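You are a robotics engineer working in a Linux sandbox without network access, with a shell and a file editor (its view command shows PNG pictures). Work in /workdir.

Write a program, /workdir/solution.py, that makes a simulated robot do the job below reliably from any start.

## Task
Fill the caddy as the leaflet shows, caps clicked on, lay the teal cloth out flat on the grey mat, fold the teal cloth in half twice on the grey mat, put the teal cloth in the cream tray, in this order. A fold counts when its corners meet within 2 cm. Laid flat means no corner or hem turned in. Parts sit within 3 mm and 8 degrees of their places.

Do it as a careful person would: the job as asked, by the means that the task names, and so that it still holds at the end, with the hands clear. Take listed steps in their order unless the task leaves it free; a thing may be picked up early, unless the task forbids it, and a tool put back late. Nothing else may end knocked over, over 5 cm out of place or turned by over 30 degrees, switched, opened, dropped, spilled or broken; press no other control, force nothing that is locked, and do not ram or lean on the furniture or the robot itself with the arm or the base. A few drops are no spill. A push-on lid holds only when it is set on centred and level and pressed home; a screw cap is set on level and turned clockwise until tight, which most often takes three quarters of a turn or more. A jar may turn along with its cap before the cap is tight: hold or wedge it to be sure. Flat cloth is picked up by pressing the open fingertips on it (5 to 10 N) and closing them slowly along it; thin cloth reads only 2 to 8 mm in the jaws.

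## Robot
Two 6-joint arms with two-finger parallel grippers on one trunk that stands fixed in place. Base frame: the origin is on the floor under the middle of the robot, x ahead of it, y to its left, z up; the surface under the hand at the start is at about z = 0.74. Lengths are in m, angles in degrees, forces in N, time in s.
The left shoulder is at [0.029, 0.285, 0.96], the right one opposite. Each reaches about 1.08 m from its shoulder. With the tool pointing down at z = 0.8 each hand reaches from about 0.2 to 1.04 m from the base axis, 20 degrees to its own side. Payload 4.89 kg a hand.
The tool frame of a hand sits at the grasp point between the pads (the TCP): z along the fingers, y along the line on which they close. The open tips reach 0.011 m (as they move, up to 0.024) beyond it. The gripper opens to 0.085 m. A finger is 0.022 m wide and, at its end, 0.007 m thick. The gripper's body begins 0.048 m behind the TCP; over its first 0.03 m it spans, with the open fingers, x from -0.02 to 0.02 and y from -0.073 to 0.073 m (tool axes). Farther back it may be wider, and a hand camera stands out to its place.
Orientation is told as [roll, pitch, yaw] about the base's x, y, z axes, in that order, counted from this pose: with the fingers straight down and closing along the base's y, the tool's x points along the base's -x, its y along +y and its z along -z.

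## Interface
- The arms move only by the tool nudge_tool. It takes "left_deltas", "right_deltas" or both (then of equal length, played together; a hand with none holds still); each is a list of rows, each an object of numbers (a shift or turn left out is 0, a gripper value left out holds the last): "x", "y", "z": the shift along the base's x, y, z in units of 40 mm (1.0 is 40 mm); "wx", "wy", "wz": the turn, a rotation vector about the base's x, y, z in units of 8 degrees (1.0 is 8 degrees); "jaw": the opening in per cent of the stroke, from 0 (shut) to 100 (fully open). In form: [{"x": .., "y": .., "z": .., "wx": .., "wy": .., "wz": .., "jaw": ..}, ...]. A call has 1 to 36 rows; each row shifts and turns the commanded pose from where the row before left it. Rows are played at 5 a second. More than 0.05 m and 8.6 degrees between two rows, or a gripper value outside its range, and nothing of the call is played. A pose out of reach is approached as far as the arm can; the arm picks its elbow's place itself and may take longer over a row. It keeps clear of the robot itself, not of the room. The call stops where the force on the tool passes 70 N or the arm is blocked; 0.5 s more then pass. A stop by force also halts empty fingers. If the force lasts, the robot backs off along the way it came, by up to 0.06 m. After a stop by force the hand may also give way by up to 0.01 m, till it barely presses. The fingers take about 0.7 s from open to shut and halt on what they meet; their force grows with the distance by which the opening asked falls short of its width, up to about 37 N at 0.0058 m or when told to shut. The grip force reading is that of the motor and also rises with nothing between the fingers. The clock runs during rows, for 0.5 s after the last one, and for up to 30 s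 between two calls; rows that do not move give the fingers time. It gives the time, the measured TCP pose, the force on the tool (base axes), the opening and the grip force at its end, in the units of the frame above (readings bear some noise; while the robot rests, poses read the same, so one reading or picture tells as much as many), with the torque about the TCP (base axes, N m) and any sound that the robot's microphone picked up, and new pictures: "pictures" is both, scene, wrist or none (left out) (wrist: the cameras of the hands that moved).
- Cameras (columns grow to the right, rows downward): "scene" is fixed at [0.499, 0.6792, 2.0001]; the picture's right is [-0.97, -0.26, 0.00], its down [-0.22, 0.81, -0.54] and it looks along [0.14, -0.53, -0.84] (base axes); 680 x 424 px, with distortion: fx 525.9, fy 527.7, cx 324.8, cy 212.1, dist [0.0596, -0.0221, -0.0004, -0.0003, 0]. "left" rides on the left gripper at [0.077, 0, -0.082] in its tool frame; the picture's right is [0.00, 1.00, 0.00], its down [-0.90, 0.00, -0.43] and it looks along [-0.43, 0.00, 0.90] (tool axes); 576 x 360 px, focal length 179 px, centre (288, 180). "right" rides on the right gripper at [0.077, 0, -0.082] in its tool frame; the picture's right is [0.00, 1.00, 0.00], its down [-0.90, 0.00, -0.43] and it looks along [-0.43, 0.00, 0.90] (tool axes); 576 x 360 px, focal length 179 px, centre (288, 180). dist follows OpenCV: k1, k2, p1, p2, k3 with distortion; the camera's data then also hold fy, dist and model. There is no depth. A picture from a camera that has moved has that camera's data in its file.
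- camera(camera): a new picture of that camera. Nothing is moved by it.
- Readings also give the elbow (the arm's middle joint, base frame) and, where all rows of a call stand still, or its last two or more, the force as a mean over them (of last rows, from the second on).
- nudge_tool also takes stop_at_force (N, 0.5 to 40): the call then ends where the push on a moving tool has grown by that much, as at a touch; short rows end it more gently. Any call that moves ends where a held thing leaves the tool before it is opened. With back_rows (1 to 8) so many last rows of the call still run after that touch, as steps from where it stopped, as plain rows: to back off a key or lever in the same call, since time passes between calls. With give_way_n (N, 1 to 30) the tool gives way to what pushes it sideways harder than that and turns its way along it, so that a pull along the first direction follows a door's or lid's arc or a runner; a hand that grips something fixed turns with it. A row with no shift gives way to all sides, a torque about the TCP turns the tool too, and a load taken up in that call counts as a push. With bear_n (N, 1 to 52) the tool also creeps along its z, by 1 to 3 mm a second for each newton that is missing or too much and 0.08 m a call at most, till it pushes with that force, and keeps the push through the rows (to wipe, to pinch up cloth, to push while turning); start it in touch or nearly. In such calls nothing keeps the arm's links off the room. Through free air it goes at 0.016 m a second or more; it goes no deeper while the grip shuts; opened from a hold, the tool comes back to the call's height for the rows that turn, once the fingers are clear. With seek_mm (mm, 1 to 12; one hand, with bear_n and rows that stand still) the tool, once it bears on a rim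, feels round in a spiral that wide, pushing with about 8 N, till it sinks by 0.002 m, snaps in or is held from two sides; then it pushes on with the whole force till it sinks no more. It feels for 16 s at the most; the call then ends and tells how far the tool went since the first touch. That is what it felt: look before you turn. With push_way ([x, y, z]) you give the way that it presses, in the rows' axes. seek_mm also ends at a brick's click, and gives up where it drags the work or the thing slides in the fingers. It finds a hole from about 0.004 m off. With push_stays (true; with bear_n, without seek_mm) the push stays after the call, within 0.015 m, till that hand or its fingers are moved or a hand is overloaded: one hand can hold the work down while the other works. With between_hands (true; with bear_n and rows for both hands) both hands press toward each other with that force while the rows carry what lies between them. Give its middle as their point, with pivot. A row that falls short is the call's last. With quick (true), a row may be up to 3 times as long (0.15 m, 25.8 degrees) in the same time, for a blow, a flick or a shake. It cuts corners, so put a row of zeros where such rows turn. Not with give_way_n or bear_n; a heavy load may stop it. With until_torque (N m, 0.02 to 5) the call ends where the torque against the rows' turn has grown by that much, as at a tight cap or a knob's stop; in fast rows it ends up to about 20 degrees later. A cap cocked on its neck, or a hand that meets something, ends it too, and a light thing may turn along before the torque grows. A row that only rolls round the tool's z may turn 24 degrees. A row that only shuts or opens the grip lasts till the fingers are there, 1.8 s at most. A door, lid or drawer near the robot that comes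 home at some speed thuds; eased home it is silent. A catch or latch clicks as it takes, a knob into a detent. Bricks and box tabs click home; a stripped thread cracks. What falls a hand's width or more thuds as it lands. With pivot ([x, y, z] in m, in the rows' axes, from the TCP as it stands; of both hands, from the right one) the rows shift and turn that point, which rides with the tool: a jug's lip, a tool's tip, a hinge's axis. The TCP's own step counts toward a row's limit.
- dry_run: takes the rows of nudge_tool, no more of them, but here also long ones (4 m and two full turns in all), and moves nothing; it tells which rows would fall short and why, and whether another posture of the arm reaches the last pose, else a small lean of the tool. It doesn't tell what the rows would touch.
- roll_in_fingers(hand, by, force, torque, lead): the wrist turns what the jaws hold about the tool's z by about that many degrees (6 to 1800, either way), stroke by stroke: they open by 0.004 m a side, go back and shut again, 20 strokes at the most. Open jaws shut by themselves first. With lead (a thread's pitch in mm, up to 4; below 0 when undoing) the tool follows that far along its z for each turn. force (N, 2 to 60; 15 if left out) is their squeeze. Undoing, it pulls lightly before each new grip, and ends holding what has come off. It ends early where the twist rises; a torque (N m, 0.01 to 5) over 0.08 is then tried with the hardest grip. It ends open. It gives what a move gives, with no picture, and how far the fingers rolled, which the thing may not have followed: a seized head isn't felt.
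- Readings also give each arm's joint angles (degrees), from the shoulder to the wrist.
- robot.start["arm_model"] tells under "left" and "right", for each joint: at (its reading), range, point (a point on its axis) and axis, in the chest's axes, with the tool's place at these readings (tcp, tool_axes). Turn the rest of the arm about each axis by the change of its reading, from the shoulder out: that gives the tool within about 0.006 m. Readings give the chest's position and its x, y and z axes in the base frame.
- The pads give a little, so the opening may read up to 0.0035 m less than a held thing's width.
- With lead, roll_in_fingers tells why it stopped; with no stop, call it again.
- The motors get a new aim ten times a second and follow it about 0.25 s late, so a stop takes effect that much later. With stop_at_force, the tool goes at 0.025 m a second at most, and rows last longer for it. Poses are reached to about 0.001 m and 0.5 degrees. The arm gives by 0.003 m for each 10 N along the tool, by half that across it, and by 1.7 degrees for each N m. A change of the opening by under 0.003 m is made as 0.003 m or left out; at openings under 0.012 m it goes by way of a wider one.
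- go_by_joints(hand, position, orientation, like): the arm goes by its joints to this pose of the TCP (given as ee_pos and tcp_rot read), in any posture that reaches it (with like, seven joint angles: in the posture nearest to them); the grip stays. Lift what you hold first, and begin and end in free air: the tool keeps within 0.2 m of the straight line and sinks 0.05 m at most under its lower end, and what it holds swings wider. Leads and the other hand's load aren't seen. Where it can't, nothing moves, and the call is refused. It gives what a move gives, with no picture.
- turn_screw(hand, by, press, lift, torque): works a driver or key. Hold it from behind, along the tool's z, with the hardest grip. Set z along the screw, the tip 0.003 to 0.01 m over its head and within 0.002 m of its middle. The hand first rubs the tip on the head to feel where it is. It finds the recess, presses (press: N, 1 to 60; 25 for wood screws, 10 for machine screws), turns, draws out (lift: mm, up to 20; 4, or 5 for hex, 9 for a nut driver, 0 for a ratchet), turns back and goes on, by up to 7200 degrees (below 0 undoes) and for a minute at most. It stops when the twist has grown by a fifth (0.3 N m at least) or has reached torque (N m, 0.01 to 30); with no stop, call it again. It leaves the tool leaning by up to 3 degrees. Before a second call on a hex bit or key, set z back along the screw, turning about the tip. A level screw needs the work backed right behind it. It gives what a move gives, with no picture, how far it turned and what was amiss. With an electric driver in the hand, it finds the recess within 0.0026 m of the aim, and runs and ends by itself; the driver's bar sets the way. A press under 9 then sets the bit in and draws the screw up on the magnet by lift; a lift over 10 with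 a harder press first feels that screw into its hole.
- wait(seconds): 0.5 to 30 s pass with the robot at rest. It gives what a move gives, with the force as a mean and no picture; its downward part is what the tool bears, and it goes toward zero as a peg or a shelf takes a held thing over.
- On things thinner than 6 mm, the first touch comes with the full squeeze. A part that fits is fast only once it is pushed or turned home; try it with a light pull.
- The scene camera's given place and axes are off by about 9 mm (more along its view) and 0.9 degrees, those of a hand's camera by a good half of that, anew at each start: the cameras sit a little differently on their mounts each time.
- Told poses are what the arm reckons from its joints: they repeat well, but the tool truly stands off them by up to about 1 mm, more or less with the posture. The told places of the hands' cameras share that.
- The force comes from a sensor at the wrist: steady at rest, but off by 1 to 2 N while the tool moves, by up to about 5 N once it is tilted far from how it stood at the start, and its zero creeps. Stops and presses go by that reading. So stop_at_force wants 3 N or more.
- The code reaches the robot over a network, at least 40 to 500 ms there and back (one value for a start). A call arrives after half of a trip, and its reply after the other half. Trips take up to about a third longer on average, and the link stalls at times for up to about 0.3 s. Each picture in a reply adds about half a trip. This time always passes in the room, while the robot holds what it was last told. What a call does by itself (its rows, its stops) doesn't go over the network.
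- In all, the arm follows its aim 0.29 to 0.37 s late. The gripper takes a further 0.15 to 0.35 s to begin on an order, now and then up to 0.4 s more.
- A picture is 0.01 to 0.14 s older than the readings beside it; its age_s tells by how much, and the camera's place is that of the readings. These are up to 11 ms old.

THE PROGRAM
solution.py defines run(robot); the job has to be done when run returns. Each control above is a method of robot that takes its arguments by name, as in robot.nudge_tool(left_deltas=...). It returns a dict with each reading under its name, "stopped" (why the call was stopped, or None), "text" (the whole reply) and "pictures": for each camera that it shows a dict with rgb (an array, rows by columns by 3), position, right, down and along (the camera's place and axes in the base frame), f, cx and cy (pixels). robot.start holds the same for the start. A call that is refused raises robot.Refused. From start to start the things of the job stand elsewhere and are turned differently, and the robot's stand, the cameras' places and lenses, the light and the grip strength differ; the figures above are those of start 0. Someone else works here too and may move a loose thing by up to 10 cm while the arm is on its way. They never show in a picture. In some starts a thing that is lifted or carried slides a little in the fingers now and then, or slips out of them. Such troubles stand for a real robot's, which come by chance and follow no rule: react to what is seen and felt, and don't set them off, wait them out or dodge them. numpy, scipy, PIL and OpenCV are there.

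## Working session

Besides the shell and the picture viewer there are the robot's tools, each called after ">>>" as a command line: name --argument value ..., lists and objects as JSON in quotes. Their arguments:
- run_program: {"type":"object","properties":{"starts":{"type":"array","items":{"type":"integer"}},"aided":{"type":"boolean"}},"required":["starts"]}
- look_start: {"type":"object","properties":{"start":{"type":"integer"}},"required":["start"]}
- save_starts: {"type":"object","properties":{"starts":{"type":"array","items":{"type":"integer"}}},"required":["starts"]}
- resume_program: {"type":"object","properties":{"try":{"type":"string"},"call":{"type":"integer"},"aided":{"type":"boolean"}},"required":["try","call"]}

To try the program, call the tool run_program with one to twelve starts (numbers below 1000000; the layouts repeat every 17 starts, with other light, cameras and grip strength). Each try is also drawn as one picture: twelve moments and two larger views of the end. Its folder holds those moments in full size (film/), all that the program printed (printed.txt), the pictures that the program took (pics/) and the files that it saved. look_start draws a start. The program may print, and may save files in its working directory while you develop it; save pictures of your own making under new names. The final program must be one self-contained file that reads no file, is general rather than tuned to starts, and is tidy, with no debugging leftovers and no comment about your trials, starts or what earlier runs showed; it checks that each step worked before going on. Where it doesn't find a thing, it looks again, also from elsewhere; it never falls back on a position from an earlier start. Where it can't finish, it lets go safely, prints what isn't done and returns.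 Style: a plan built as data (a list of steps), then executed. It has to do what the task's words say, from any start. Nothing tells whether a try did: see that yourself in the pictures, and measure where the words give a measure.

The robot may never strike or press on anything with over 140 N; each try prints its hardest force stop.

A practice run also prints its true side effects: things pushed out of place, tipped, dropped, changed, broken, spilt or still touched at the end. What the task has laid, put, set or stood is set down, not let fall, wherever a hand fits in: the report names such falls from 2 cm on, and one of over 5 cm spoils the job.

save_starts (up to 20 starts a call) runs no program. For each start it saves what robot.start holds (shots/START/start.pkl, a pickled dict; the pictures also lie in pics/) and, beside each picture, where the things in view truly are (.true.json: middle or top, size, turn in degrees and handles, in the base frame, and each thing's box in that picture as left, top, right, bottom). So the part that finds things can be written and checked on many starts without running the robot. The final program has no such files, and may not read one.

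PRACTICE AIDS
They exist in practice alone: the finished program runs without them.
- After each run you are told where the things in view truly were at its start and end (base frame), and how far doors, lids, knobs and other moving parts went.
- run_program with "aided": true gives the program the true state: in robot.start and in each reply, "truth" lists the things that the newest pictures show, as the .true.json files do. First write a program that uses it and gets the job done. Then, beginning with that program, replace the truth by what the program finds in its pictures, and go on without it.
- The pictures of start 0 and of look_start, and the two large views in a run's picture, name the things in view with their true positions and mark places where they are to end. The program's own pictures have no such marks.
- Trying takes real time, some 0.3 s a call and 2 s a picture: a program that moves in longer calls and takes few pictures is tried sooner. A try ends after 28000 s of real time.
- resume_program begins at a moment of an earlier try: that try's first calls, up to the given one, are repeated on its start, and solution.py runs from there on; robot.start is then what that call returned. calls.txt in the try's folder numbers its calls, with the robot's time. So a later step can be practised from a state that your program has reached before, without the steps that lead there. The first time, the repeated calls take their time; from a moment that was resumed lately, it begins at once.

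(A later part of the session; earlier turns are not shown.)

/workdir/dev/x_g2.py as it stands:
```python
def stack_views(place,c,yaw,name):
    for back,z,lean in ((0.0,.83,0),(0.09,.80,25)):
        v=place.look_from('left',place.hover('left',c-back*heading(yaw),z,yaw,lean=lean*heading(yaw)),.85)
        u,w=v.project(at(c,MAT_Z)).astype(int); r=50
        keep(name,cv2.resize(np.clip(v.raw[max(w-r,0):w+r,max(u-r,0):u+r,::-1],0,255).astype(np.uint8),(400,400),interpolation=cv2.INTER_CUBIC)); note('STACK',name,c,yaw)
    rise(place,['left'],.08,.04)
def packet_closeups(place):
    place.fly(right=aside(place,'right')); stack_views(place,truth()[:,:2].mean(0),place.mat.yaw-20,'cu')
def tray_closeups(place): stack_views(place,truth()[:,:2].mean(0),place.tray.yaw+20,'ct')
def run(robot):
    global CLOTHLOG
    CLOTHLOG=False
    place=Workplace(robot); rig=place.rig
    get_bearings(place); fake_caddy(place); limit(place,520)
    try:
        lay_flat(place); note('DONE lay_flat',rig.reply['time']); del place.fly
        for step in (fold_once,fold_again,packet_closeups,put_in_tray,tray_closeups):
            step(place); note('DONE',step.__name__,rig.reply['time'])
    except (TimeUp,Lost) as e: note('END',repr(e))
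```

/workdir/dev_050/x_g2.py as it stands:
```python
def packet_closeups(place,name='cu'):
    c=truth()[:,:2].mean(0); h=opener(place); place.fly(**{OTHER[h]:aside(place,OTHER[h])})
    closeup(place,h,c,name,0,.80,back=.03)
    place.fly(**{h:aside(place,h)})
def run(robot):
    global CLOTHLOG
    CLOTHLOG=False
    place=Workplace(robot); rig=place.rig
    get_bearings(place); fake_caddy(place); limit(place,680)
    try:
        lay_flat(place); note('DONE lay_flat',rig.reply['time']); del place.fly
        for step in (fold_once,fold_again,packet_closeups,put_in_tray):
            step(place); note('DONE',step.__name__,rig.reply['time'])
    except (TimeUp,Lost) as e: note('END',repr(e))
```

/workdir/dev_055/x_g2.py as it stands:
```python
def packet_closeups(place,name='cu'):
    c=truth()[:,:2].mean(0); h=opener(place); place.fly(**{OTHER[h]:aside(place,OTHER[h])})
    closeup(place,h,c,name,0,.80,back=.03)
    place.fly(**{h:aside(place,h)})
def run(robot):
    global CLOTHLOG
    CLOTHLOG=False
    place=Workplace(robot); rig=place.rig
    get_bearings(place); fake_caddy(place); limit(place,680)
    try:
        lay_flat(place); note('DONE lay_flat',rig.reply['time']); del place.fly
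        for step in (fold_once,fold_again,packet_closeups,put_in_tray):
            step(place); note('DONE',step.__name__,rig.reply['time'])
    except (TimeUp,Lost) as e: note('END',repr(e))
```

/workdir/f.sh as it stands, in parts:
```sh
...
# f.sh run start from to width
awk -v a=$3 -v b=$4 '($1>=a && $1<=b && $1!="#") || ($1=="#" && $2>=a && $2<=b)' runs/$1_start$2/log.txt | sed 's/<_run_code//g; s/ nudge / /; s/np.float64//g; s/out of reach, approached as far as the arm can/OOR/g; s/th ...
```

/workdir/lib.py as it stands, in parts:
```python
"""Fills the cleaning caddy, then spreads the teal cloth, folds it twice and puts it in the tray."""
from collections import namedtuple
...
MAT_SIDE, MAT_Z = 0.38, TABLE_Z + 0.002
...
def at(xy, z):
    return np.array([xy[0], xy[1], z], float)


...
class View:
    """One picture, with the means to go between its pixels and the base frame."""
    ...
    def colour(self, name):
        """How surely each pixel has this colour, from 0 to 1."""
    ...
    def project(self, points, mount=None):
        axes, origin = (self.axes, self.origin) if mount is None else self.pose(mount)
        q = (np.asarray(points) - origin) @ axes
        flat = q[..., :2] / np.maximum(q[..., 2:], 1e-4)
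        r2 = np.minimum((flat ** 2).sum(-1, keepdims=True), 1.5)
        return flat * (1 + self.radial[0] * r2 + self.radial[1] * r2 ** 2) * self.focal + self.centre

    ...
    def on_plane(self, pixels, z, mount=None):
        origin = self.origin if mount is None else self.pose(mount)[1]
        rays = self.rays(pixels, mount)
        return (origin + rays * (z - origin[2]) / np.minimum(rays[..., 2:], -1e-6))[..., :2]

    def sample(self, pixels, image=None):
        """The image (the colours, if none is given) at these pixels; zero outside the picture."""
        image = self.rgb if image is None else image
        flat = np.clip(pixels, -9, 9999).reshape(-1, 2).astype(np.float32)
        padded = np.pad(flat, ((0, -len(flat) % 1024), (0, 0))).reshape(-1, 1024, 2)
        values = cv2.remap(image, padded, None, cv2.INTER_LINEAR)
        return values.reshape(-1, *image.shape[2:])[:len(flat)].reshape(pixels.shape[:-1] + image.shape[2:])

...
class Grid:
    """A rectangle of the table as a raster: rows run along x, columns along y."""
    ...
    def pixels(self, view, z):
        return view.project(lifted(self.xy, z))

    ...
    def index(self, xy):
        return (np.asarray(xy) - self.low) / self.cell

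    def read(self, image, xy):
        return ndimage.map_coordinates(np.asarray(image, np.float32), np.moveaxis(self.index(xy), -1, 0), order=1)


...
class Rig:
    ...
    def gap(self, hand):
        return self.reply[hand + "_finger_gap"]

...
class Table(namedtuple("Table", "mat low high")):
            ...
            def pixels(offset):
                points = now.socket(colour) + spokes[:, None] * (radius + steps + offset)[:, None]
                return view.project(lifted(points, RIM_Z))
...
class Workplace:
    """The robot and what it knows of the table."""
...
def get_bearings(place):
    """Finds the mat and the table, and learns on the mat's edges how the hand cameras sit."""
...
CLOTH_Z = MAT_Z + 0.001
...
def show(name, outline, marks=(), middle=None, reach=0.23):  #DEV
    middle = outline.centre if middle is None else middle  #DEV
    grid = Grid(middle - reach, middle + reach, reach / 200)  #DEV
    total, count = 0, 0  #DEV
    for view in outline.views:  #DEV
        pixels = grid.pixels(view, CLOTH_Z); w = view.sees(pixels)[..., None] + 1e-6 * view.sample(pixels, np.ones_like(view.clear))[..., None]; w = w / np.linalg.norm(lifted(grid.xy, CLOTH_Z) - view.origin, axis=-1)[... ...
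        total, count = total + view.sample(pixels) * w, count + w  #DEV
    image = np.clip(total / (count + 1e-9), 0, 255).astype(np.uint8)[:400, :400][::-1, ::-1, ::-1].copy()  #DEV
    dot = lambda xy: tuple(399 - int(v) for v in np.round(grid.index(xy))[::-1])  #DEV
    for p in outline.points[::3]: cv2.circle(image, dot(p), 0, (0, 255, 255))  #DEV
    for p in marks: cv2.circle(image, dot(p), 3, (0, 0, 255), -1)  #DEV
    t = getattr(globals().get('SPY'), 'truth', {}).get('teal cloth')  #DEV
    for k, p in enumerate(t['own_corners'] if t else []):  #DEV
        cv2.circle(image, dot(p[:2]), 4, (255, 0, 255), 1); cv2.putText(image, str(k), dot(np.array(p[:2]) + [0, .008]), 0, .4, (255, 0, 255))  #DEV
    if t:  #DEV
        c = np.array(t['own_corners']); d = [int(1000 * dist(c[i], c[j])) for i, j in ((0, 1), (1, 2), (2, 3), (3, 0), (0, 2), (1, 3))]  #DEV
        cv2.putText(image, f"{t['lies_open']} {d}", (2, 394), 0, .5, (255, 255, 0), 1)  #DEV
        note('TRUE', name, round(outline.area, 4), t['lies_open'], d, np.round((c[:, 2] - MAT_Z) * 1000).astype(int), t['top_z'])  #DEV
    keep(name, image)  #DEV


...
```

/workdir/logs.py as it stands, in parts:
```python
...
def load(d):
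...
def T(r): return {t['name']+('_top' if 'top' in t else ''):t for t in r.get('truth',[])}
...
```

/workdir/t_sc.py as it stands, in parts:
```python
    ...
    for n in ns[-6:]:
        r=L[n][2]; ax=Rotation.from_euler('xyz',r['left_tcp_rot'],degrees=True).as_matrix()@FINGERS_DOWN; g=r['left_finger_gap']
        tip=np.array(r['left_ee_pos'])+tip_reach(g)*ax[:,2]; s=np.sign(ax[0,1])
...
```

```bash
cd /workdir; cat dev/f_caddy.py
```

```text
# ---------------------------------------------------------------- filling the caddy

WORKER = "right"
CAMERA_BEHIND = 0.077
JAW_ROOM = 0.016
SQUEEZE = 0.012
CAP_OVERLAP = 0.0105
LOOK_Z = 0.885
CARRY_HEIGHT = 0.025
TRIES = 7
# Rounds of places to look from: ahead and left of the middle of the mat, and height.
VANTAGES = (((-0.09, -0.2, 0.96), (-0.09, -0.37, 0.96), (-0.09, -0.53, 0.96), (0.04, -0.42, 0.97)),
            ((0.02, -0.2, 0.95), (-0.1, -0.05, 0.95), (-0.14, -0.29, 0.92), (-0.14, -0.46, 0.92), (0.03, -0.56, 0.95)),
            ((0.0, -0.33, 0.92), (0.05, -0.08, 0.96), (-0.06, 0.08, 0.98)))


def survey(place, wanted=None, rounds=1, gap=STROKE):
    """Notes where the caddy and the loose parts stand; looks from more places till it has seen the wanted one."""
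    grid, views = place.grid(0.002), []
    grid = Grid(grid.low, (grid.xy[-1, -1, 0], place.spot(0, 0.2)[1]), grid.cell)
    before_leaflet = (grid.xy - place.mat.centre) @ heading(place.mat.yaw) < 0.17
    for number, spots in enumerate(VANTAGES, 1):
        views += [place.look_from(WORKER, place.hover(WORKER, place.spot(x, y), z, gap=gap)) for x, y, z in spots]
        if number < rounds:
            continue
        place.caddy = place.caddy or find_caddy(views, grid)
        if place.caddy is None:
            continue
        allowed, place.standing = place.table.covers(grid.xy) & ~place.caddy.covers(grid.xy), {}
        for thing in PARTS:
            if thing not in place.placed:
                xy, quality = find_part(views, grid, thing, allowed & before_leaflet)
                if quality < 0.45 and number == len(VANTAGES):
                    xy, quality = find_part(views, grid, thing, allowed)
                    quality -= 0.25
                note('survey', thing.name, xy, round(quality, 2), off(thing, xy))  #DEV
                if quality >= 0.45:
                    place.standing[thing] = xy
        if wanted is None or wanted in place.standing:
            return
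    raise Failed(f"the {wanted.name if place.caddy and wanted else 'caddy'} is not to be seen")


def pitched(yaw, pitch):
    return down(yaw, pitch * heading(yaw))


def look_down_on(place, xy, yaw=0.0, gap=STROKE, z=LOOK_Z):
    """A picture with the camera right over the point, or as near to that as the arm reaches."""
    for offset in (CAMERA_BEHIND, 0.05, 0.02):
        pose = Pose(at(xy + offset * heading(yaw), z), down(yaw), gap)
        if place.rig.reaches(WORKER, pose.position, pose.axes):
            return place.look_from(WORKER, pose, z)
    return place.look_from(WORKER, place.hover(WORKER, xy, z, yaw, gap), z)


def measure_caddy(place, gap=STROKE, z=LOOK_Z):
    """Takes the caddy's exact place from a close view, and gives that view."""
    for tried in range(4):
        if place.caddy is None:
            survey(place, None, min(1 + tried // 2, len(VANTAGES)), gap)
        view = look_down_on(place, place.caddy.centre - [0.02 + 0.01 * tried, 0.0], gap=gap, z=z)
        place.caddy = fit_caddy(view, place.caddy)
        if place.caddy:
            return view
    raise Failed("the caddy's sockets can't be made out")


def obstacles(place, but):
    """What stands on the table, as upright cylinders: place, radius and height."""
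    feet = [(thing, xy, 0.0) for thing, xy in place.standing.items() if thing != but]
    feet += [(thing, place.caddy.socket(thing.socket), z - TABLE_Z) for thing, z in place.placed.items()]
    cylinders = [(xy, max(upper, lower) / 1000, raised + top / 1000)
                 for thing, xy, raised in feet for _, top, upper, _, lower in thing.bands]
    return cylinders + [(place.caddy.socket(colour), rim + 0.003, RIM_Z - TABLE_Z) for colour, (_, _, rim) in SOCKETS.items()]


def hand_boxes(grip, half_gap, pitch):
    """Fingers, links, body and camera of a hand with its tips at this height, as level boxes: the height of the
    underside, how far the middle lies behind the tips, and half the size."""
    sin, cos = np.sin(np.radians(pitch)), np.cos(np.radians(pitch))
    shapes = ((-0.004, 0.0, (0.012, half_gap + 0.014)), (0.034, 0.0, (0.02, half_gap + 0.032)),
              (0.07, 0.0, (0.03, 0.073)), (0.086, CAMERA_BEHIND, (0.025, 0.035)))
    return [(grip + up * cos - (back + size[0] - 0.012) * sin, up * sin + back * cos, size) for up, back, size in shapes]


def clearance(xy, yaw, behind, size, spot, radius):
    outside = np.abs((spot - xy) @ frame(yaw) + [behind, 0.0]) - size
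    return np.linalg.norm(np.maximum(outside, 0), axis=-1) + np.minimum(outside.max(-1), 0) - radius


def grasp_yaw(place, thing, xy, pitch):
    """The turn of the hand that keeps it farthest from the part's neighbours."""
    boxes, others = hand_boxes(thing.grip, thing.radius + JAW_ROOM / 2, pitch), obstacles(place, thing)

    def room(yaw):
        return min([0.015] + [clearance(xy, yaw, behind, size, spot, radius) for underside, behind, size in boxes
                              for spot, radius, top in others if top > underside]) - 2e-5 * abs(yaw)

    return max(np.arange(-90, 91, 7.5), key=room)


class Hold:
    """A part in the hand: where its foot is in the tool's axes, and where it was taken from."""

    def __init__(self, rig, thing, pitch, foot):
        self.rig, self.thing, self.pitch, self.origin, self.yaw = rig, thing, pitch, foot[:2], rig.yaw(WORKER)
        self.offset = rig.axes(WORKER).T @ (foot - rig.position(WORKER))

    def foot(self):
        return self.rig.position(WORKER) + self.rig.axes(WORKER) @ self.offset

    def pose(self, xy, z, yaw):
        """The hand's pose that has the part upright with its foot there."""
        axes = pitched(yaw, self.pitch)
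        return Pose(at(xy, z) - axes @ self.offset, axes)

    def firm(self):
        return 0.0015 - SQUEEZE < self.rig.gap(WORKER) - 2 * self.thing.radius < 0.003

    def sag(self, view):
        """How far the part has slid down in the fingers; the hold takes a clear slide into account."""
        slides = np.arange(0, self.thing.height - self.thing.grip, 0.002)
        fits = [match_part(view, self.thing, self.foot() - slide * UP, 2)[1] or 0.0 for slide in slides]
        note('sag', np.round(fits, 2)[:14], inhand(self.rig, self.thing))  #DEV
        slide = slides[np.argmax(fits)] if max(fits) > fits[0] + 0.06 else 0.0
        self.offset = self.offset - self.rig.axes(WORKER).T @ (slide * UP)
        return slide


def low_way(place, hold, goal, yaw):
    """Poses that take a held part to the goal round its neighbours rather than over them, so that it can't fall far."""
    thing, start, first_yaw = hold.thing, hold.foot()[:2], place.rig.yaw(WORKER)
    grid = Grid(np.minimum(start, goal) - 0.12, np.maximum(start, goal) + [0.03, 0.12], 0.01)
    sag = min(CARRY_HEIGHT, 0.6 * (thing.height - thing.grip))
    boxes = [(0.01 - sag, 0.0, (0.9 * thing.radius,) * 2)] + hand_boxes(thing.grip, thing.radius, hold.pitch)
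    height = np.full(grid.xy.shape[:2], CARRY_HEIGHT)
    for spot, radius, top in obstacles(place, thing):
        for underside, behind, size in boxes:
            for angle in np.linspace(first_yaw, yaw, 1 + int(abs(yaw - first_yaw) / 12 + 0.8)):
                near = clearance(grid.xy, angle, behind, size, spot, radius) < 0.012
                height[near] = np.maximum(height[near], top + 0.01 - underside)
    toll = 1 + 100 * (height - CARRY_HEIGHT) + 30 * ~place.table.covers(grid.xy, -0.04)
    cells, links = np.arange(height.size).reshape(height.shape), []
    for here, there in ((cells[1:], cells[:-1]), (cells[:, 1:], cells[:, :-1]),
                        (cells[1:, 1:], cells[:-1, :-1]), (cells[1:, :-1], cells[:-1, 1:])):
        length = dist(*grid.xy.reshape(-1, 2)[[here[0, 0], there[0, 0]]])
        links.append([length * (toll.flat[here.ravel()] + toll.flat[there.ravel()]), here.ravel(), there.ravel()])
    costs, heres, theres = (np.concatenate(column) for column in zip(*links))
    first, last = (cells[tuple(np.round(grid.index(xy)).astype(int))] for xy in (start, goal))
    onward = dijkstra(sparse.coo_matrix((costs, (heres, theres)), (height.size,) * 2), False, last, True)[1]
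    way = [first]
    while way[-1] != last:
        way.append(onward[way[-1]])
    points = [start, *grid.xy.reshape(-1, 2)[way[1:-1]], goal]
    heights = ndimage.grey_closing(height.flat[[first, *way[1:-1], last]], 7, mode="nearest")
    levels, yaws, poses = TABLE_Z + np.maximum(heights[:-1], heights[1:]), np.linspace(first_yaw, yaw, len(points)), []
    for k, level in enumerate(levels):
        if k == 0 or level != levels[k - 1]:
            poses.append(hold.pose(points[k], level, yaws[k]))
        poses.append(hold.pose(points[k + 1], level, yaws[k + 1]))
    note('way', len(points), np.round(heights * 1000).astype(int)[::2])  #DEV
    return poses


def locate(place, thing, pitch):
    """The foot of a loose part, from a close view, and the yaw at which to take it."""
    top_hides_colour = thing.bands[0][0] is None and thing.bands[0][4] > 5
    for rounds in (1, 1, 2, 2, 3):
        if thing not in place.standing:
            survey(place, thing, rounds)
        xy = place.standing[thing]
        yaw = grasp_yaw(place, thing, xy, pitch)
        view = look_down_on(place, xy - 0.07 * top_hides_colour * heading(yaw), yaw, 2 * thing.radius + JAW_ROOM)
        foot, quality = fit_part(view, thing, at(xy, TABLE_Z), 14)
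        note('pick', thing.name, yaw, foot, round(quality, 2), off(thing, foot))  #DEV
        if quality > 0.62:
            place.standing[thing] = foot[:2]
            return foot, grasp_yaw(place, thing, foot[:2], pitch)
        del place.standing[thing]
    raise Failed(f"the {thing.name} doesn't stand where it can be taken")


def lower(place, position, short):
    """Lowers the hand toward a point till it is held up, and on past a mere brush. Gives the height that is left."""
    rig = place.rig
    for _ in range(4):
        before = rig.position(WORKER)[2]
        rig.go(WORKER, Pose(position), step=0.004, stop_at_force=5)
        left = rig.position(WORKER)[2] - position[2]
        if left < short or before - rig.position(WORKER)[2] < 0.001:
            break
    return left


def let_go(place, thing):
    rig = place.rig
    rig.set_gap(**{WORKER: 2 * thing.radius + 0.009})
    here = rig.position(WORKER)
    rig.shift(0.015, **{WORKER: Pose(here + (thing.height - thing.grip + 0.01) * UP)})
    rig.shift(**{WORKER: Pose(at(here, max(LOOK_Z, rig.position(WORKER)[2])))})


def stand_down(place, hold):
    """Sets the part down on the table where it is."""
    xy = hold.foot()[:2]
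    lower(place, hold.pose(xy, TABLE_Z - 0.01, place.rig.yaw(WORKER)).position, 0.014)
    place.standing[hold.thing] = xy


def pick_up(place, thing, pitch):
    """Takes the part and lifts it off the table. Gives the hold, or None if the hand is empty."""
    rig = place.rig
    foot, yaw = locate(place, thing, pitch)
    axes, slant = pitched(yaw, pitch), np.radians(pitch)
    tips = foot + at(0.006 * np.tan(slant) * heading(yaw), thing.grip + 0.011 * np.sin(slant))
    grasp = tips - tip_reach(2 * thing.radius) * axes[:, 2]
    rig.go(WORKER, Pose(at(grasp, LOOK_Z), axes), Pose(grasp + (thing.height - thing.grip + 0.012) * UP), still=1)
    seen, quality = fit_part(rig.look(WORKER), thing, foot, 6)
    note('hover', (seen - foot) * 1000, round(quality, 2))  #DEV
    if quality < 0.5 or dist(seen, foot) > 0.005 or lower(place, grasp, 0.002) > 0.002:
        rig.go(WORKER, Pose(at(rig.position(WORKER), LOOK_Z)))
        return None
    rig.go(WORKER, Pose(grasp, axes), still=1)
    hold = Hold(rig, thing, pitch, foot)
    rig.set_gap(**{WORKER: 2 * thing.radius - SQUEEZE})
    if hold.firm() and rig.go(WORKER, Pose(grasp + CARRY_HEIGHT * UP), step=0.01, still=1) and hold.firm():
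        if hold.sag(rig.look(WORKER)) == 0:
            del place.standing[thing]
            return hold
        stand_down(place, hold)
    let_go(place, thing)
    return None


def pitch_for(place, thing):
    """How far the fingers must point forward for the arm to reach the part's place in the caddy."""
    xy = place.caddy.socket(thing.socket)
    for pitch in range(0, 45, 5):
        if place.rig.reaches(WORKER, at(xy + [0.004, 0], LOOK_Z + 0.01), pitched(place.caddy.yaw, pitch)):
            break
    return pitch


def bear(place, hold, xy, yaw):
    """Carries the part to over this point; False if it fell on the way."""
    place.rig.go(WORKER, *low_way(place, hold, xy, yaw), step=0.0145, still=1)
    if not hold.firm():
        note('SLIP', hold.foot())  #DEV
        place.standing[hold.thing] = hold.foot()[:2]
    return hold.firm()


def put_back(place, hold):
    if bear(place, hold, hold.origin, hold.yaw):
        stand_down(place, hold)


def bring_over(place, hold, beside, z):
    """Brings the part's foot just over the height z at its socket, or that far beside the socket's middle.
    Gives that point; None if the part fell."""
    rig, socket = place.rig, hold.thing.socket
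    for _ in range(3):
        if not bear(place, hold, place.caddy.socket(socket) + beside, place.caddy.yaw):
            return None
        view = rig.look(WORKER)
        hold.sag(view)
        caddy = fit_caddy(view, place.caddy)
        note('over', caddy and (caddy.socket(socket) - place.caddy.socket(socket)) * 1000, int(np.sum(np.abs(fit_caddy.fit.fun) < 0.0007)))  #DEV
        if caddy and dist(caddy.socket(socket), place.caddy.socket(socket)) < 0.003:
            break
        before = place.caddy.centre
        measure_caddy(place, None, LOOK_Z + hold.thing.grip)
        if dist(before, place.caddy.centre) < 0.003:
            rig.go(WORKER, Pose(at(hold.pose(place.caddy.socket(socket), z, 0.0).position, rig.position(WORKER)[2])))
            break
    xy = place.caddy.socket(socket) + beside
    for clear in (0.01, 0.006):
        rig.go(WORKER, hold.pose(xy, z + clear, place.caddy.yaw), step=0.015, still=1)
    return xy if hold.firm() else None


def feel_in(place, hold, xy, z):
    """Lowers the part till its foot is at the height z, feeling for the way in if it catches. False if it finds none."""
    rig, home = place.rig, hold.pose(xy, z, place.caddy.yaw).position
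    if lower(place, home - 0.006 * UP, 0.009) > 0.011:
        note('SNAG', (rig.position(WORKER) - home) * 1000)  #DEV
        rig.play({WORKER: [{}] * 3}, bear_n=8, seek_mm=4, push_way=DOWNWARD)
    note('seat', (rig.position(WORKER) - home) * 1000)  #DEV
    return rig.position(WORKER)[2] < home[2] + 0.007


def shows(place, view, thing, z):
    """Whether the view shows the part in its socket, with its foot at this height."""
    xy = place.caddy.socket(thing.socket)
    foot, quality = fit_part(view, thing, at(xy, z), 4)
    note('sits', thing.name, (foot[:2] - xy) * 1000, round(quality, 2), true_of(thing))  #DEV
    return quality > thing.match and dist(foot[:2], xy) < 0.006


def sits(place, thing, z):
    """Looks at the part's socket from above, and if that leaves a doubt, from two sides."""
    return shows(place, measure_caddy(place), thing, z) or any(
        shows(place, look_down_on(place, place.caddy.socket(thing.socket) + beside, z=LOOK_Z + 0.02), thing, z)
        for beside in ([-0.12, 0.0], [-0.07, 0.1]))


def set_in_socket(place, thing):
    for _ in range(TRIES):
        hold = pick_up(place, thing, pitch_for(place, thing))
        if hold is None:
            continue
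        xy = bring_over(place, hold, 0.0, RIM_Z)
        if xy is not None and not feel_in(place, hold, xy, SOCKET_FLOOR_Z):
            put_back(place, hold)
        let_go(place, thing)
        if sits(place, thing, SOCKET_FLOOR_Z):
            place.standing.pop(thing, None)
            place.placed[thing] = SOCKET_FLOOR_Z
            return
    raise Failed(f"the {thing.name} can't be put in")


def press_home(place, snaps):
    """Pushes down harder and harder till a cap has snapped on since this count of snaps."""
    rig = place.rig
    for force in (18, 26, 36):
        rig.play({WORKER: [{}] * 8}, bear_n=force, push_way=DOWNWARD)
        note('press', force, rig.snaps - snaps)  #DEV
        if rig.snaps > snaps:
            break
    rig.go(WORKER, Pose(rig.position(WORKER) + 0.002 * UP), step=0.003)


def put_cap_on(place, colour):
    rig, thing, host = place.rig, CAPS[colour], BOTTLES[colour]
    seat, snaps = SOCKET_FLOOR_Z + host.height - CAP_OVERLAP, place.rig.snaps
    for _ in range(TRIES):
        view = look_down_on(place, place.caddy.socket(colour))
        neck, quality = fit_part(view, host, at(place.caddy.socket(colour), SOCKET_FLOOR_Z), 4)
        beside = neck[:2] - place.caddy.socket(colour)
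        note('neck', beside * 1000, round(quality, 2), off(host, neck))  #DEV
        if quality < 0.55 or np.linalg.norm(beside) > 0.003:
            measure_caddy(place)
            continue
        hold = pick_up(place, thing, pitch_for(place, host))
        if hold is None:
            continue
        xy = bring_over(place, hold, beside, seat + CAP_OVERLAP)
        if xy is not None:
            if feel_in(place, hold, xy, seat):
                press_home(place, snaps)
            if rig.snaps == snaps and hold.firm():
                put_back(place, hold)
        let_go(place, thing)
        if sits(place, thing, seat):
            if rig.snaps == snaps:
                top = tips_over(place, WORKER, place.caddy.socket(colour), seat + thing.height - MAT_Z, down())
                place.fly(LOOK_Z, **{WORKER: Pose(top.position + 0.012 * UP, top.axes, 0.0)})
                lower(place, top.position - 0.005 * UP, 0.01)
                press_home(place, snaps)
                let_go(place, thing)
            if rig.snaps > snaps:
                place.standing.pop(thing, None)
                place.placed[thing] = seat
                return
    raise Failed(f"the {thing.name} can't be clicked on")


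def check_caddy(place):
    """Looks the filled caddy over, and puts back what has come out of it meanwhile."""
    views = [measure_caddy(place), look_down_on(place, place.caddy.centre - [0.14, 0.03], z=LOOK_Z + 0.02)]
    for thing in [*CAPS.values(), *TOOLS]:
        z = place.placed[thing]
        if not (any(shows(place, view, thing, z) for view in views) or sits(place, thing, z)):
            del place.placed[thing]
            if thing in TOOLS:
                set_in_socket(place, thing)
            else:
                put_cap_on(place, thing.socket)
```

```bash
cd /workdir; cp -r dev dev_069; cat logs.py; cat t_tow.py; cat t_sum.py; cat sheet.py; cat n.sh; ls runs | tail -14; nproc
```

```text
import pickle,cv2,glob,numpy as np
def load(d):
    out=[]
    with open(d+'/log.pkl','rb') as f:
        while True:
            try: e=pickle.load(f)
            except Exception: break
            for p in (e[2].get('pictures') or {}).values():
                if 'png' in p: p['rgb']=cv2.imdecode(p.pop('png'),1)
            out.append(e)
    return out
def T(r): return {t['name']+('_top' if 'top' in t else ''):t for t in r.get('truth',[])}
def runs(n): return sorted(glob.glob(f'/workdir/runs/{n:03d}_*'),key=lambda d:int(d.split('start')[-1].split('_')[0]))
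def bgr(v): return np.clip(v.rgb,0,255).astype(np.uint8)[:,:,::-1].copy()
import pickle,numpy as np
from lib import *
class R: start=pickle.load(open('runs/050_start86/log.pkl','rb'))[2]
place=Workplace(R); rig=place.rig
L={0:(.783,-.035,.931,.306,-5),1:(.883,-.085,1.049,.277,-12),2:(.833,.065,.995,.40,-8),3:(.833,-.035,1.031,.293,1),4:(.733,.015,.863,.361,1),9:(.783,.065,.999,.407,-26),10:(.733,.065,.98,.382,-15),11:(.783,-.035,.943,.332,10),15:(.683,.065,.846,.427,4),16:(.483,.015,.646,.337,-17)}
for k,(mx,my,tx,ty,yaw) in L.items():
    c=np.array([tx,ty]); inside=lambda a,l:c+frame(yaw)@[a,l]
    start=np.array([mx+np.clip(.87-mx,0,.04)+.005,my+.048])
    axes=rig.leaning('left',[at(inside(-.015,l),MAT_Z+.08) for l in(-.18,-.08)],down(yaw),True)
    way=towing(start,0,inside(-.042,.064),yaw+90,rig.models["left"].points[0,:2]); out=[]
    for xy,a in way[3::4]:
        loc=(xy-c)@frame(yaw); ax=turn((a-90-yaw)*UP)@axes; p=tips_over(place,'left',xy,np.interp(loc[1],[-0.2,-0.14,-0.05,0.06],[0.035,0.06,0.055,0.014]),ax)
        out.append(f"({loc[0]*1000:.0f},{loc[1]*1000:.0f},{a-yaw:.0f},+{np.linalg.norm(rotvec(p.axes@ax.T)):.0f}{'' if rig.reaches('left',p.position,p.axes) else '!'})")
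    print(k,'lean %.0f'%np.degrees(np.arccos(-axes[2,2])),' '.join(out))
import re,glob,sys,numpy as np,itertools
def spread(line):
    c=np.array([[float(v) for v in m] for m in re.findall(r'\((-?\d+), (-?\d+), (?:np.float64\()?(-?[\d.]+)',line)])
    return int(max(np.linalg.norm(a-b) for a,b in itertools.combinations(c,2)))
for f in sorted(glob.glob(f'/workdir/runs/{sys.argv[1]}_*/log.txt')):
    out=[]; last=''; t0=0
    for l in open(f):
        if not l.startswith('# '): continue
        w=l.split(); k=w[2]
        if k=='DONE': out.append(f"[{w[3].replace('lay_','').replace('fold_','').replace('put_in_','')} #{w[1]} {float(w[4])-t0:.0f}s]"); t0=float(w[4])
        elif k=='TRUE':
            last=w[3]
            if last=='laid': out.append(w[5])
            if last=='heap': out.append('H')
            if last=='hem': out.append('h')
            if last=='trail': out.append('t')
            if last=='bare': out.append('b')
        elif k=='TAUTEN': out.append('T')
        elif k in('LOST','END','FAILED','SLIP'): out.append('!'+w[1]+' '+' '.join(w[3:])[:34]+'!')
        elif k=='ERR' and last in('fold2','tray'): out.append(f'{last[0]}{spread(l)}')
    print(f.split('start')[1][:-8],' '.join(out))
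import sys,glob,logs
import cv2,numpy as np
# sheet.py RUN pattern cols size [starts] : one row (or more) per start
n=int(sys.argv[1]); pat=sys.argv[2]; cols=int(sys.argv[3]); sz=int(sys.argv[4]); only=sys.argv[5:]
ims=[]; flow=pat.endswith('+'); pat=pat.rstrip('+')
for d in logs.runs(n):
    s=d.split('start')[-1]
    if only and s not in only: continue
    fs=sorted(f for p in pat.split(',') for f in glob.glob(d+'/[0-9][0-9][0-9][0-9]_'+p+'.png'))
    for f in fs:
        im=cv2.imread(f); k=sz/max(im.shape[:2]); im=cv2.resize(im,None,fx=k,fy=k,interpolation=cv2.INTER_AREA); t=np.zeros((sz,sz,3),np.uint8); t[:im.shape[0],:im.shape[1]]=im[:sz,:sz]
        cv2.putText(t,s+' '+f.split('/')[-1][:-4].lstrip('0'),(2,11),0,.4,(0,255,255)); ims.append(t)
    while len(ims)%cols and not flow: ims.append(np.zeros((sz,sz,3),np.uint8))
while len(ims)%cols: ims.append(np.zeros((sz,sz,3),np.uint8))
cv2.imwrite('v/a.png',np.vstack([np.hstack(ims[i:i+cols]) for i in range(0,len(ims),cols)]))
#!/bin/bash
# n.sh run start regex [width]
grep -E "^# [0-9]+ ($3)" runs/$1_start$2/log.txt | sed -E 's/np.float64//g; s/array//g; s/ +/ /g; s/\[ /[/g; s/([0-9]\.[0-9]{4})[0-9]+/\1/g; s/^# //' | cut -c1-${4:-170}
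067_start1
068_start2
069_start107
069_start108
069_start109
069_start111
069_start112
069_start114
069_start116
069_start117
069_start118
069_start120
069_start121
069_start122
2
```

```bash
cd /workdir; python3 sheet.py 69 'cu,ct+' 6 260 109 112 114 118 120; for s in 109 112 114 118 120; do ./n.sh 069 $s 'STACK|intray' 150; grep ERR runs/069_start$s/log.txt | sed 's/np.float64//g' | tail -n 7 | sed -n '1,2p;$p'; done
```

```text
207 STACK cu [0.6428 0.1333] -19.8961
209 STACK cu [0.6428 0.1333] -19.8961
238 intray [0.1489 0.1537 0.1522 0.1575] 0.0021 [0.0971 0.1058] at [-0.0008 -0.0109] -15
240 STACK ct [0.7885 0.3298] 23.0
242 STACK ct [0.7885 0.3298] 23.0
# 217 ERR [(9, 0, (1.0)), (-2, -4, (2.0)), (-6, 6, (5.0)), (-2, -1, (6.0))]
# 226 ERR [(9, -2, (1.0)), (-4, -5, (2.0)), (-7, 6, (5.0)), (2, 1, (6.0))]
# 238 ERR [(8, -6, (3.0)), (-6, -5, (4.0)), (-6, 7, (8.0)), (4, 4, (8.0))]
208 STACK cu [0.643 0.1382] -19.9799
210 STACK cu [0.643 0.1382] -19.9799
239 intray [0.1557 0.1578 0.1511 0.1439] 0.0044 [0.093 0.1049] at [-0.009 -0.0091] -20
241 STACK ct [0.8705 0.3605] 5.0
243 STACK ct [0.8705 0.3605] 5.0
# 218 ERR [(7, 3, (1.0)), (-1, 3, (1.0)), (-4, -2, (7.0)), (-2, -3, (8.0))]
# 227 ERR [(5, 2, (1.0)), (-1, 3, (2.0)), (-4, -2, (7.0)), (-1, -3, (8.0))]
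# 239 ERR [(5, 1, (21.0)), (1, 1, (27.0)), (-4, -1, (26.0)), (-2, -1, (27.0))]
250 STACK cu [0.6915 0.133 ] -19.9857
252 STACK cu [0.6915 0.133 ] -19.9857
281 intray [0.1516 0.1513 0.1547 0.1549] 0.0018 [0.0899 0.0885] at [0.0032 0.0026] -9
283 STACK ct [0.8978 0.3698] 2.0
285 STACK ct [0.8978 0.3698] 2.0
# 260 ERR [(8, 0, (1.0)), (-2, -7, (16.0)), (-4, 9, (1.0)), (-3, -2, (1.0))]
# 269 ERR [(6, -2, (1.0)), (-1, -6, (17.0)), (-2, 10, (1.0)), (-3, -2, (1.0))]
# 281 ERR [(7, -2, (3.0)), (-3, -7, (20.0)), (-2, 11, (3.0)), (-3, -1, (3.0))]
213 STACK cu [0.3925 0.0877] -19.9102
215 STACK cu [0.3925 0.0877] -19.9102
244 intray [0.1477 0.1513 0.1501 0.1526] 0.0025 [0.0841 0.0886] at [0.0054 0.0063] -4
246 STACK ct [0.5563 0.3035] 2.0
248 STACK ct [0.5563 0.3035] 2.0
# 223 ERR [(-4, -2, (6.0)), (10, 1, (1.0)), (-3, -2, (1.0)), (-3, 2, (1.0))]
# 232 ERR [(-1, 0, (7.0)), (6, -2, (1.0)), (-3, -2, (1.0)), (-1, 3, (1.0))]
# 244 ERR [(-3, 0, (9.0)), (7, -2, (3.0)), (-3, -2, (3.0)), (-1, 3, (4.0))]
207 STACK cu [0.7582 -0.0198] -19.9861
209 STACK cu [0.7582 -0.0198] -19.9861
# 156 ERR [(-20, -146, (11.0)), (-1, 134, (13.0)), (6, 154, (1.0)), (15, -143, (2.0))]
# 164 ERR [(-5, -143, (11.0)), (-5, 137, (13.0)), (4, 152, (1.0)), (6, -146, (2.0))]
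# 217 ERR [(6, 0, (1.0)), (3, -7, (17.0)), (-8, 8, (4.0)), (0, 0, (2.0))]
```

View /workdir/v/a.png

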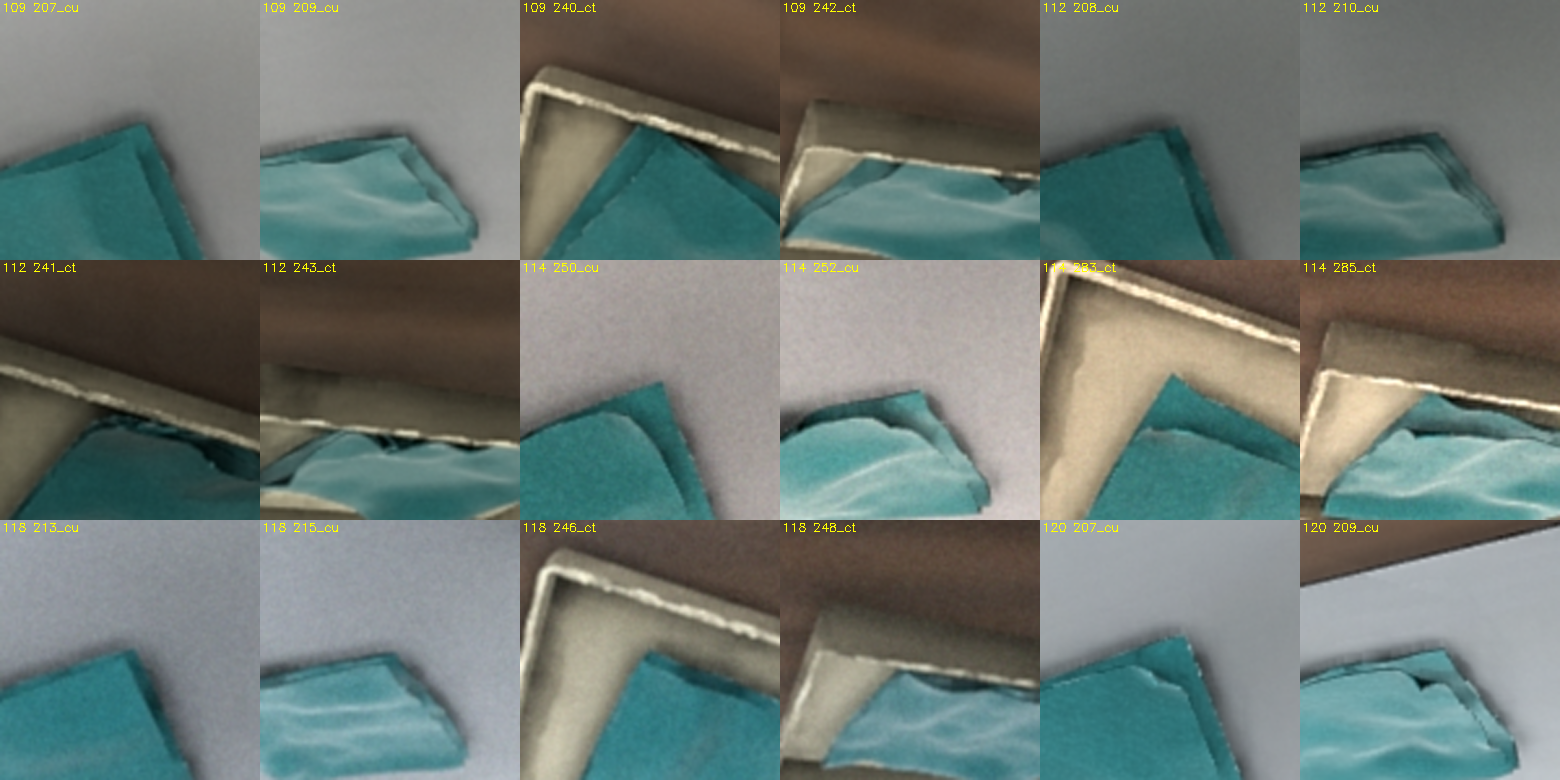

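```bash
cd /workdir; cat > t_bias.py <<'E'
import re,glob,sys,numpy as np,itertools
def P(l): return np.array([[float(v) for v in m] for m in re.findall(r'\((-?\d+), (-?\d+), (?:np.float64\()?(-?[\d.]+)',l)])
def sp(c): return max(np.linalg.norm(a-b) for a,b in itertools.combinations(c,2))
A=[]
for r in sys.argv[1:]:
  for f in sorted(glob.glob(f'/workdir/runs/{r}_*/log.txt')):
    last='';strip=None;ang=None;done=False
    for l in open(f):
        if not l.startswith('# '): continue
        w=l.split(); k=w[2]
        if k=='strip': ang=float(l.split(']')[1].split()[0])
        if k=='TRUE': last=w[3]
        if k=='ERR' and last=='bare': strip=P(l); last=''
        if k=='ERR' and last=='fold2' and strip is not None and not done:
            done=True; c=P(l); s=np.sign(ang)
            right=np.argsort(strip[:,1]*s); far,near=right[:2],right[2:]
            far=sorted(far,key=lambda k:strip[k,0]); near=sorted(near,key=lambda k:-strip[k,0])
            o=[*far,*near]; c=c[o]*[1,s,1]; st=strip[o]*[1,s,1]
            if sp(c)<30:
                A.append(c); print(f.split('runs/')[1][:-8].replace('start',''),'ends',int(st[0,1]-st[1,1]),int(st[2,1]-st[3,1]),' | '.join('%3d %3d %2d'%tuple(p) for p in c),int(sp(c)))
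A=np.array(A); print(len(A)); print(A.mean(0).round(1)); print(A.std(0).round(1))
for d in (-2,0,2,3,4,5,6):
    B=A.copy(); B[:,0,0]-=d; B[:,3,0]+=d; s=np.array([sp(c) for c in B]); print(d,s.mean().round(1),(s>20).sum(),(s>18).sum(),(s>16).sum())
E
python3 t_bias.py 05{0,1,2,3,4,5,6,7,8,9} 06{0,1,2,3,4,5,6,7,8,9}
```

```text
055_100 ends 5 0  10  -3  1 |  -2   7  1 |  -5  -2  3 |  -3  -3  8 15
055_101 ends 1 1   5  -4  1 |   0  -4  2 |  -5  12  1 |   1  -3 19 24
055_102 ends 1 0   7  -3  1 |  -4  -5  2 |  -1   6  1 |  -1   1  5 12
055_104 ends 1 1   7  -2  1 |  -4  -1  1 |  -4   6 10 |   0  -3  9 16
055_96 ends 4 -1   8  -5  1 |  -5  -8  2 |  -5   8  1 |   2   5  7 18
055_97 ends 0 0   7  -1  1 |  -1   2  3 |  -4   3 15 |  -2  -3 17 18
055_98 ends 9 6   5  -4  1 |  -1  -2  3 |  -3   1 12 |   0   4 14 16
069_109 ends 1 0   9   0  1 |  -2  -4  2 |  -6   6  5 |  -2  -1  6 16
069_112 ends 0 0   7   3  1 |  -1   3  1 |  -4  -2  7 |  -2  -3  8 13
069_114 ends -2 3  -3  -2  1 |   8   0  1 |  -4   9  1 |  -2  -7 16 22
069_118 ends 4 -4  10   1  1 |  -3  -2  1 |  -3   2  1 |  -4  -2  6 15
069_120 ends 7 12   6   0  1 |   0   0  2 |  -8   8  4 |   3  -7 17 22
12
[[ 6.5 -1.7  1. ]
 [-1.2 -1.2  1.8]
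 [-4.3  4.8  5.1]
 [-0.8 -1.8 11. ]]
[[3.3 2.2 0. ]
 [3.2 3.8 0.7]
 [1.6 4.2 4.7]
 [2.  3.5 4.9]]
-2 19.1 4 8 10
0 17.6 3 5 8
2 16.6 3 3 5
3 16.3 3 3 5
4 16.2 3 3 5
5 16.1 3 4 6
6 16.4 3 4 6
```

```bash
cd /workdir; cat > replay.py <<'E'
import logs,lib,numpy as np
from lib import *
lib.note=lambda *a:None
def replay(d):
    L=logs.load(d)
    class Fake:
        start=L[0][2]; n=0
        def __getattr__(s,name):
            def call(**k):
                s.n+=1; return L[s.n][2]
            return call
    place=Workplace(Fake()); get_bearings(place)
    def view(n):
        (name,pic),=L[n][2]['pictures'].items()
        k=max(i for i in range(n) if 'left_finger_gap' in L[i][2])
        return View(pic,place.rig.cameras[name],L[k][2][name+'_finger_gap'] if name!='scene' else None)
    return place,L,view
E
cat > t_stack.py <<'E'
import re,pickle,os
from replay import *
if not os.path.exists('v/stack.pkl'):
    out=[]
    for s in (109,112,114,118,120):
        d=f'runs/069_start{s}'; place,L,view=replay(d)
        ns=[(int(m[1]),m[2]) for m in re.finditer(r'# (\d+) STACK (\w+)',open(d+'/log.txt').read())]
        for (n,name),(n2,_) in zip(ns[::2],ns[1::2]):
            t=logs.T(L[n][2])['teal cloth']; out.append((s,name,view(n),view(n2),np.array(t['own_corners'])))
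    pickle.dump(out,open('v/stack.pkl','wb'))
ims=[]
for s,name,v,v2,c in pickle.load(open('v/stack.pkl','rb')):
    m=c[:,:2].mean(0); g=Grid(m-.03,m+.05,.0002)
    im=v.sample(g.pixels(v,CLOTH_Z+.003))[:400,:400]; 
    lg=np.log(im[...,1]+1); teal=v.sample(g.pixels(v,CLOTH_Z+.003),v.colour('teal'))[:400,:400]>.5
    md=np.median(lg[teal]); im=np.clip(128+(lg-md)*400,0,255).astype(np.uint8); im=cv2.cvtColor(im,cv2.COLOR_GRAY2BGR)
    for p in c:
        q=v.on_plane(v.project(p),CLOTH_Z+.003); i=g.index(q); cv2.circle(im,(int(i[1]),int(i[0])),4,(255,0,255),1)
    im=im[::-1,::-1].copy(); cv2.putText(im,f'{s} {name} {np.round((v.origin-at(m,MAT_Z))*1000)}',(2,14),0,.5,(0,255,255)); ims.append(im)
ims.append(ims[0]*0)
cv2.imwrite('v/a.png',cv2.resize(np.vstack([np.hstack(ims[:5]),np.hstack(ims[5:])]),None,fx=.8,fy=.8))
E
./mk.sh dev/x_util.py dev/x_g2.py; python3 t_stack.py
```

```text
(no output)
```

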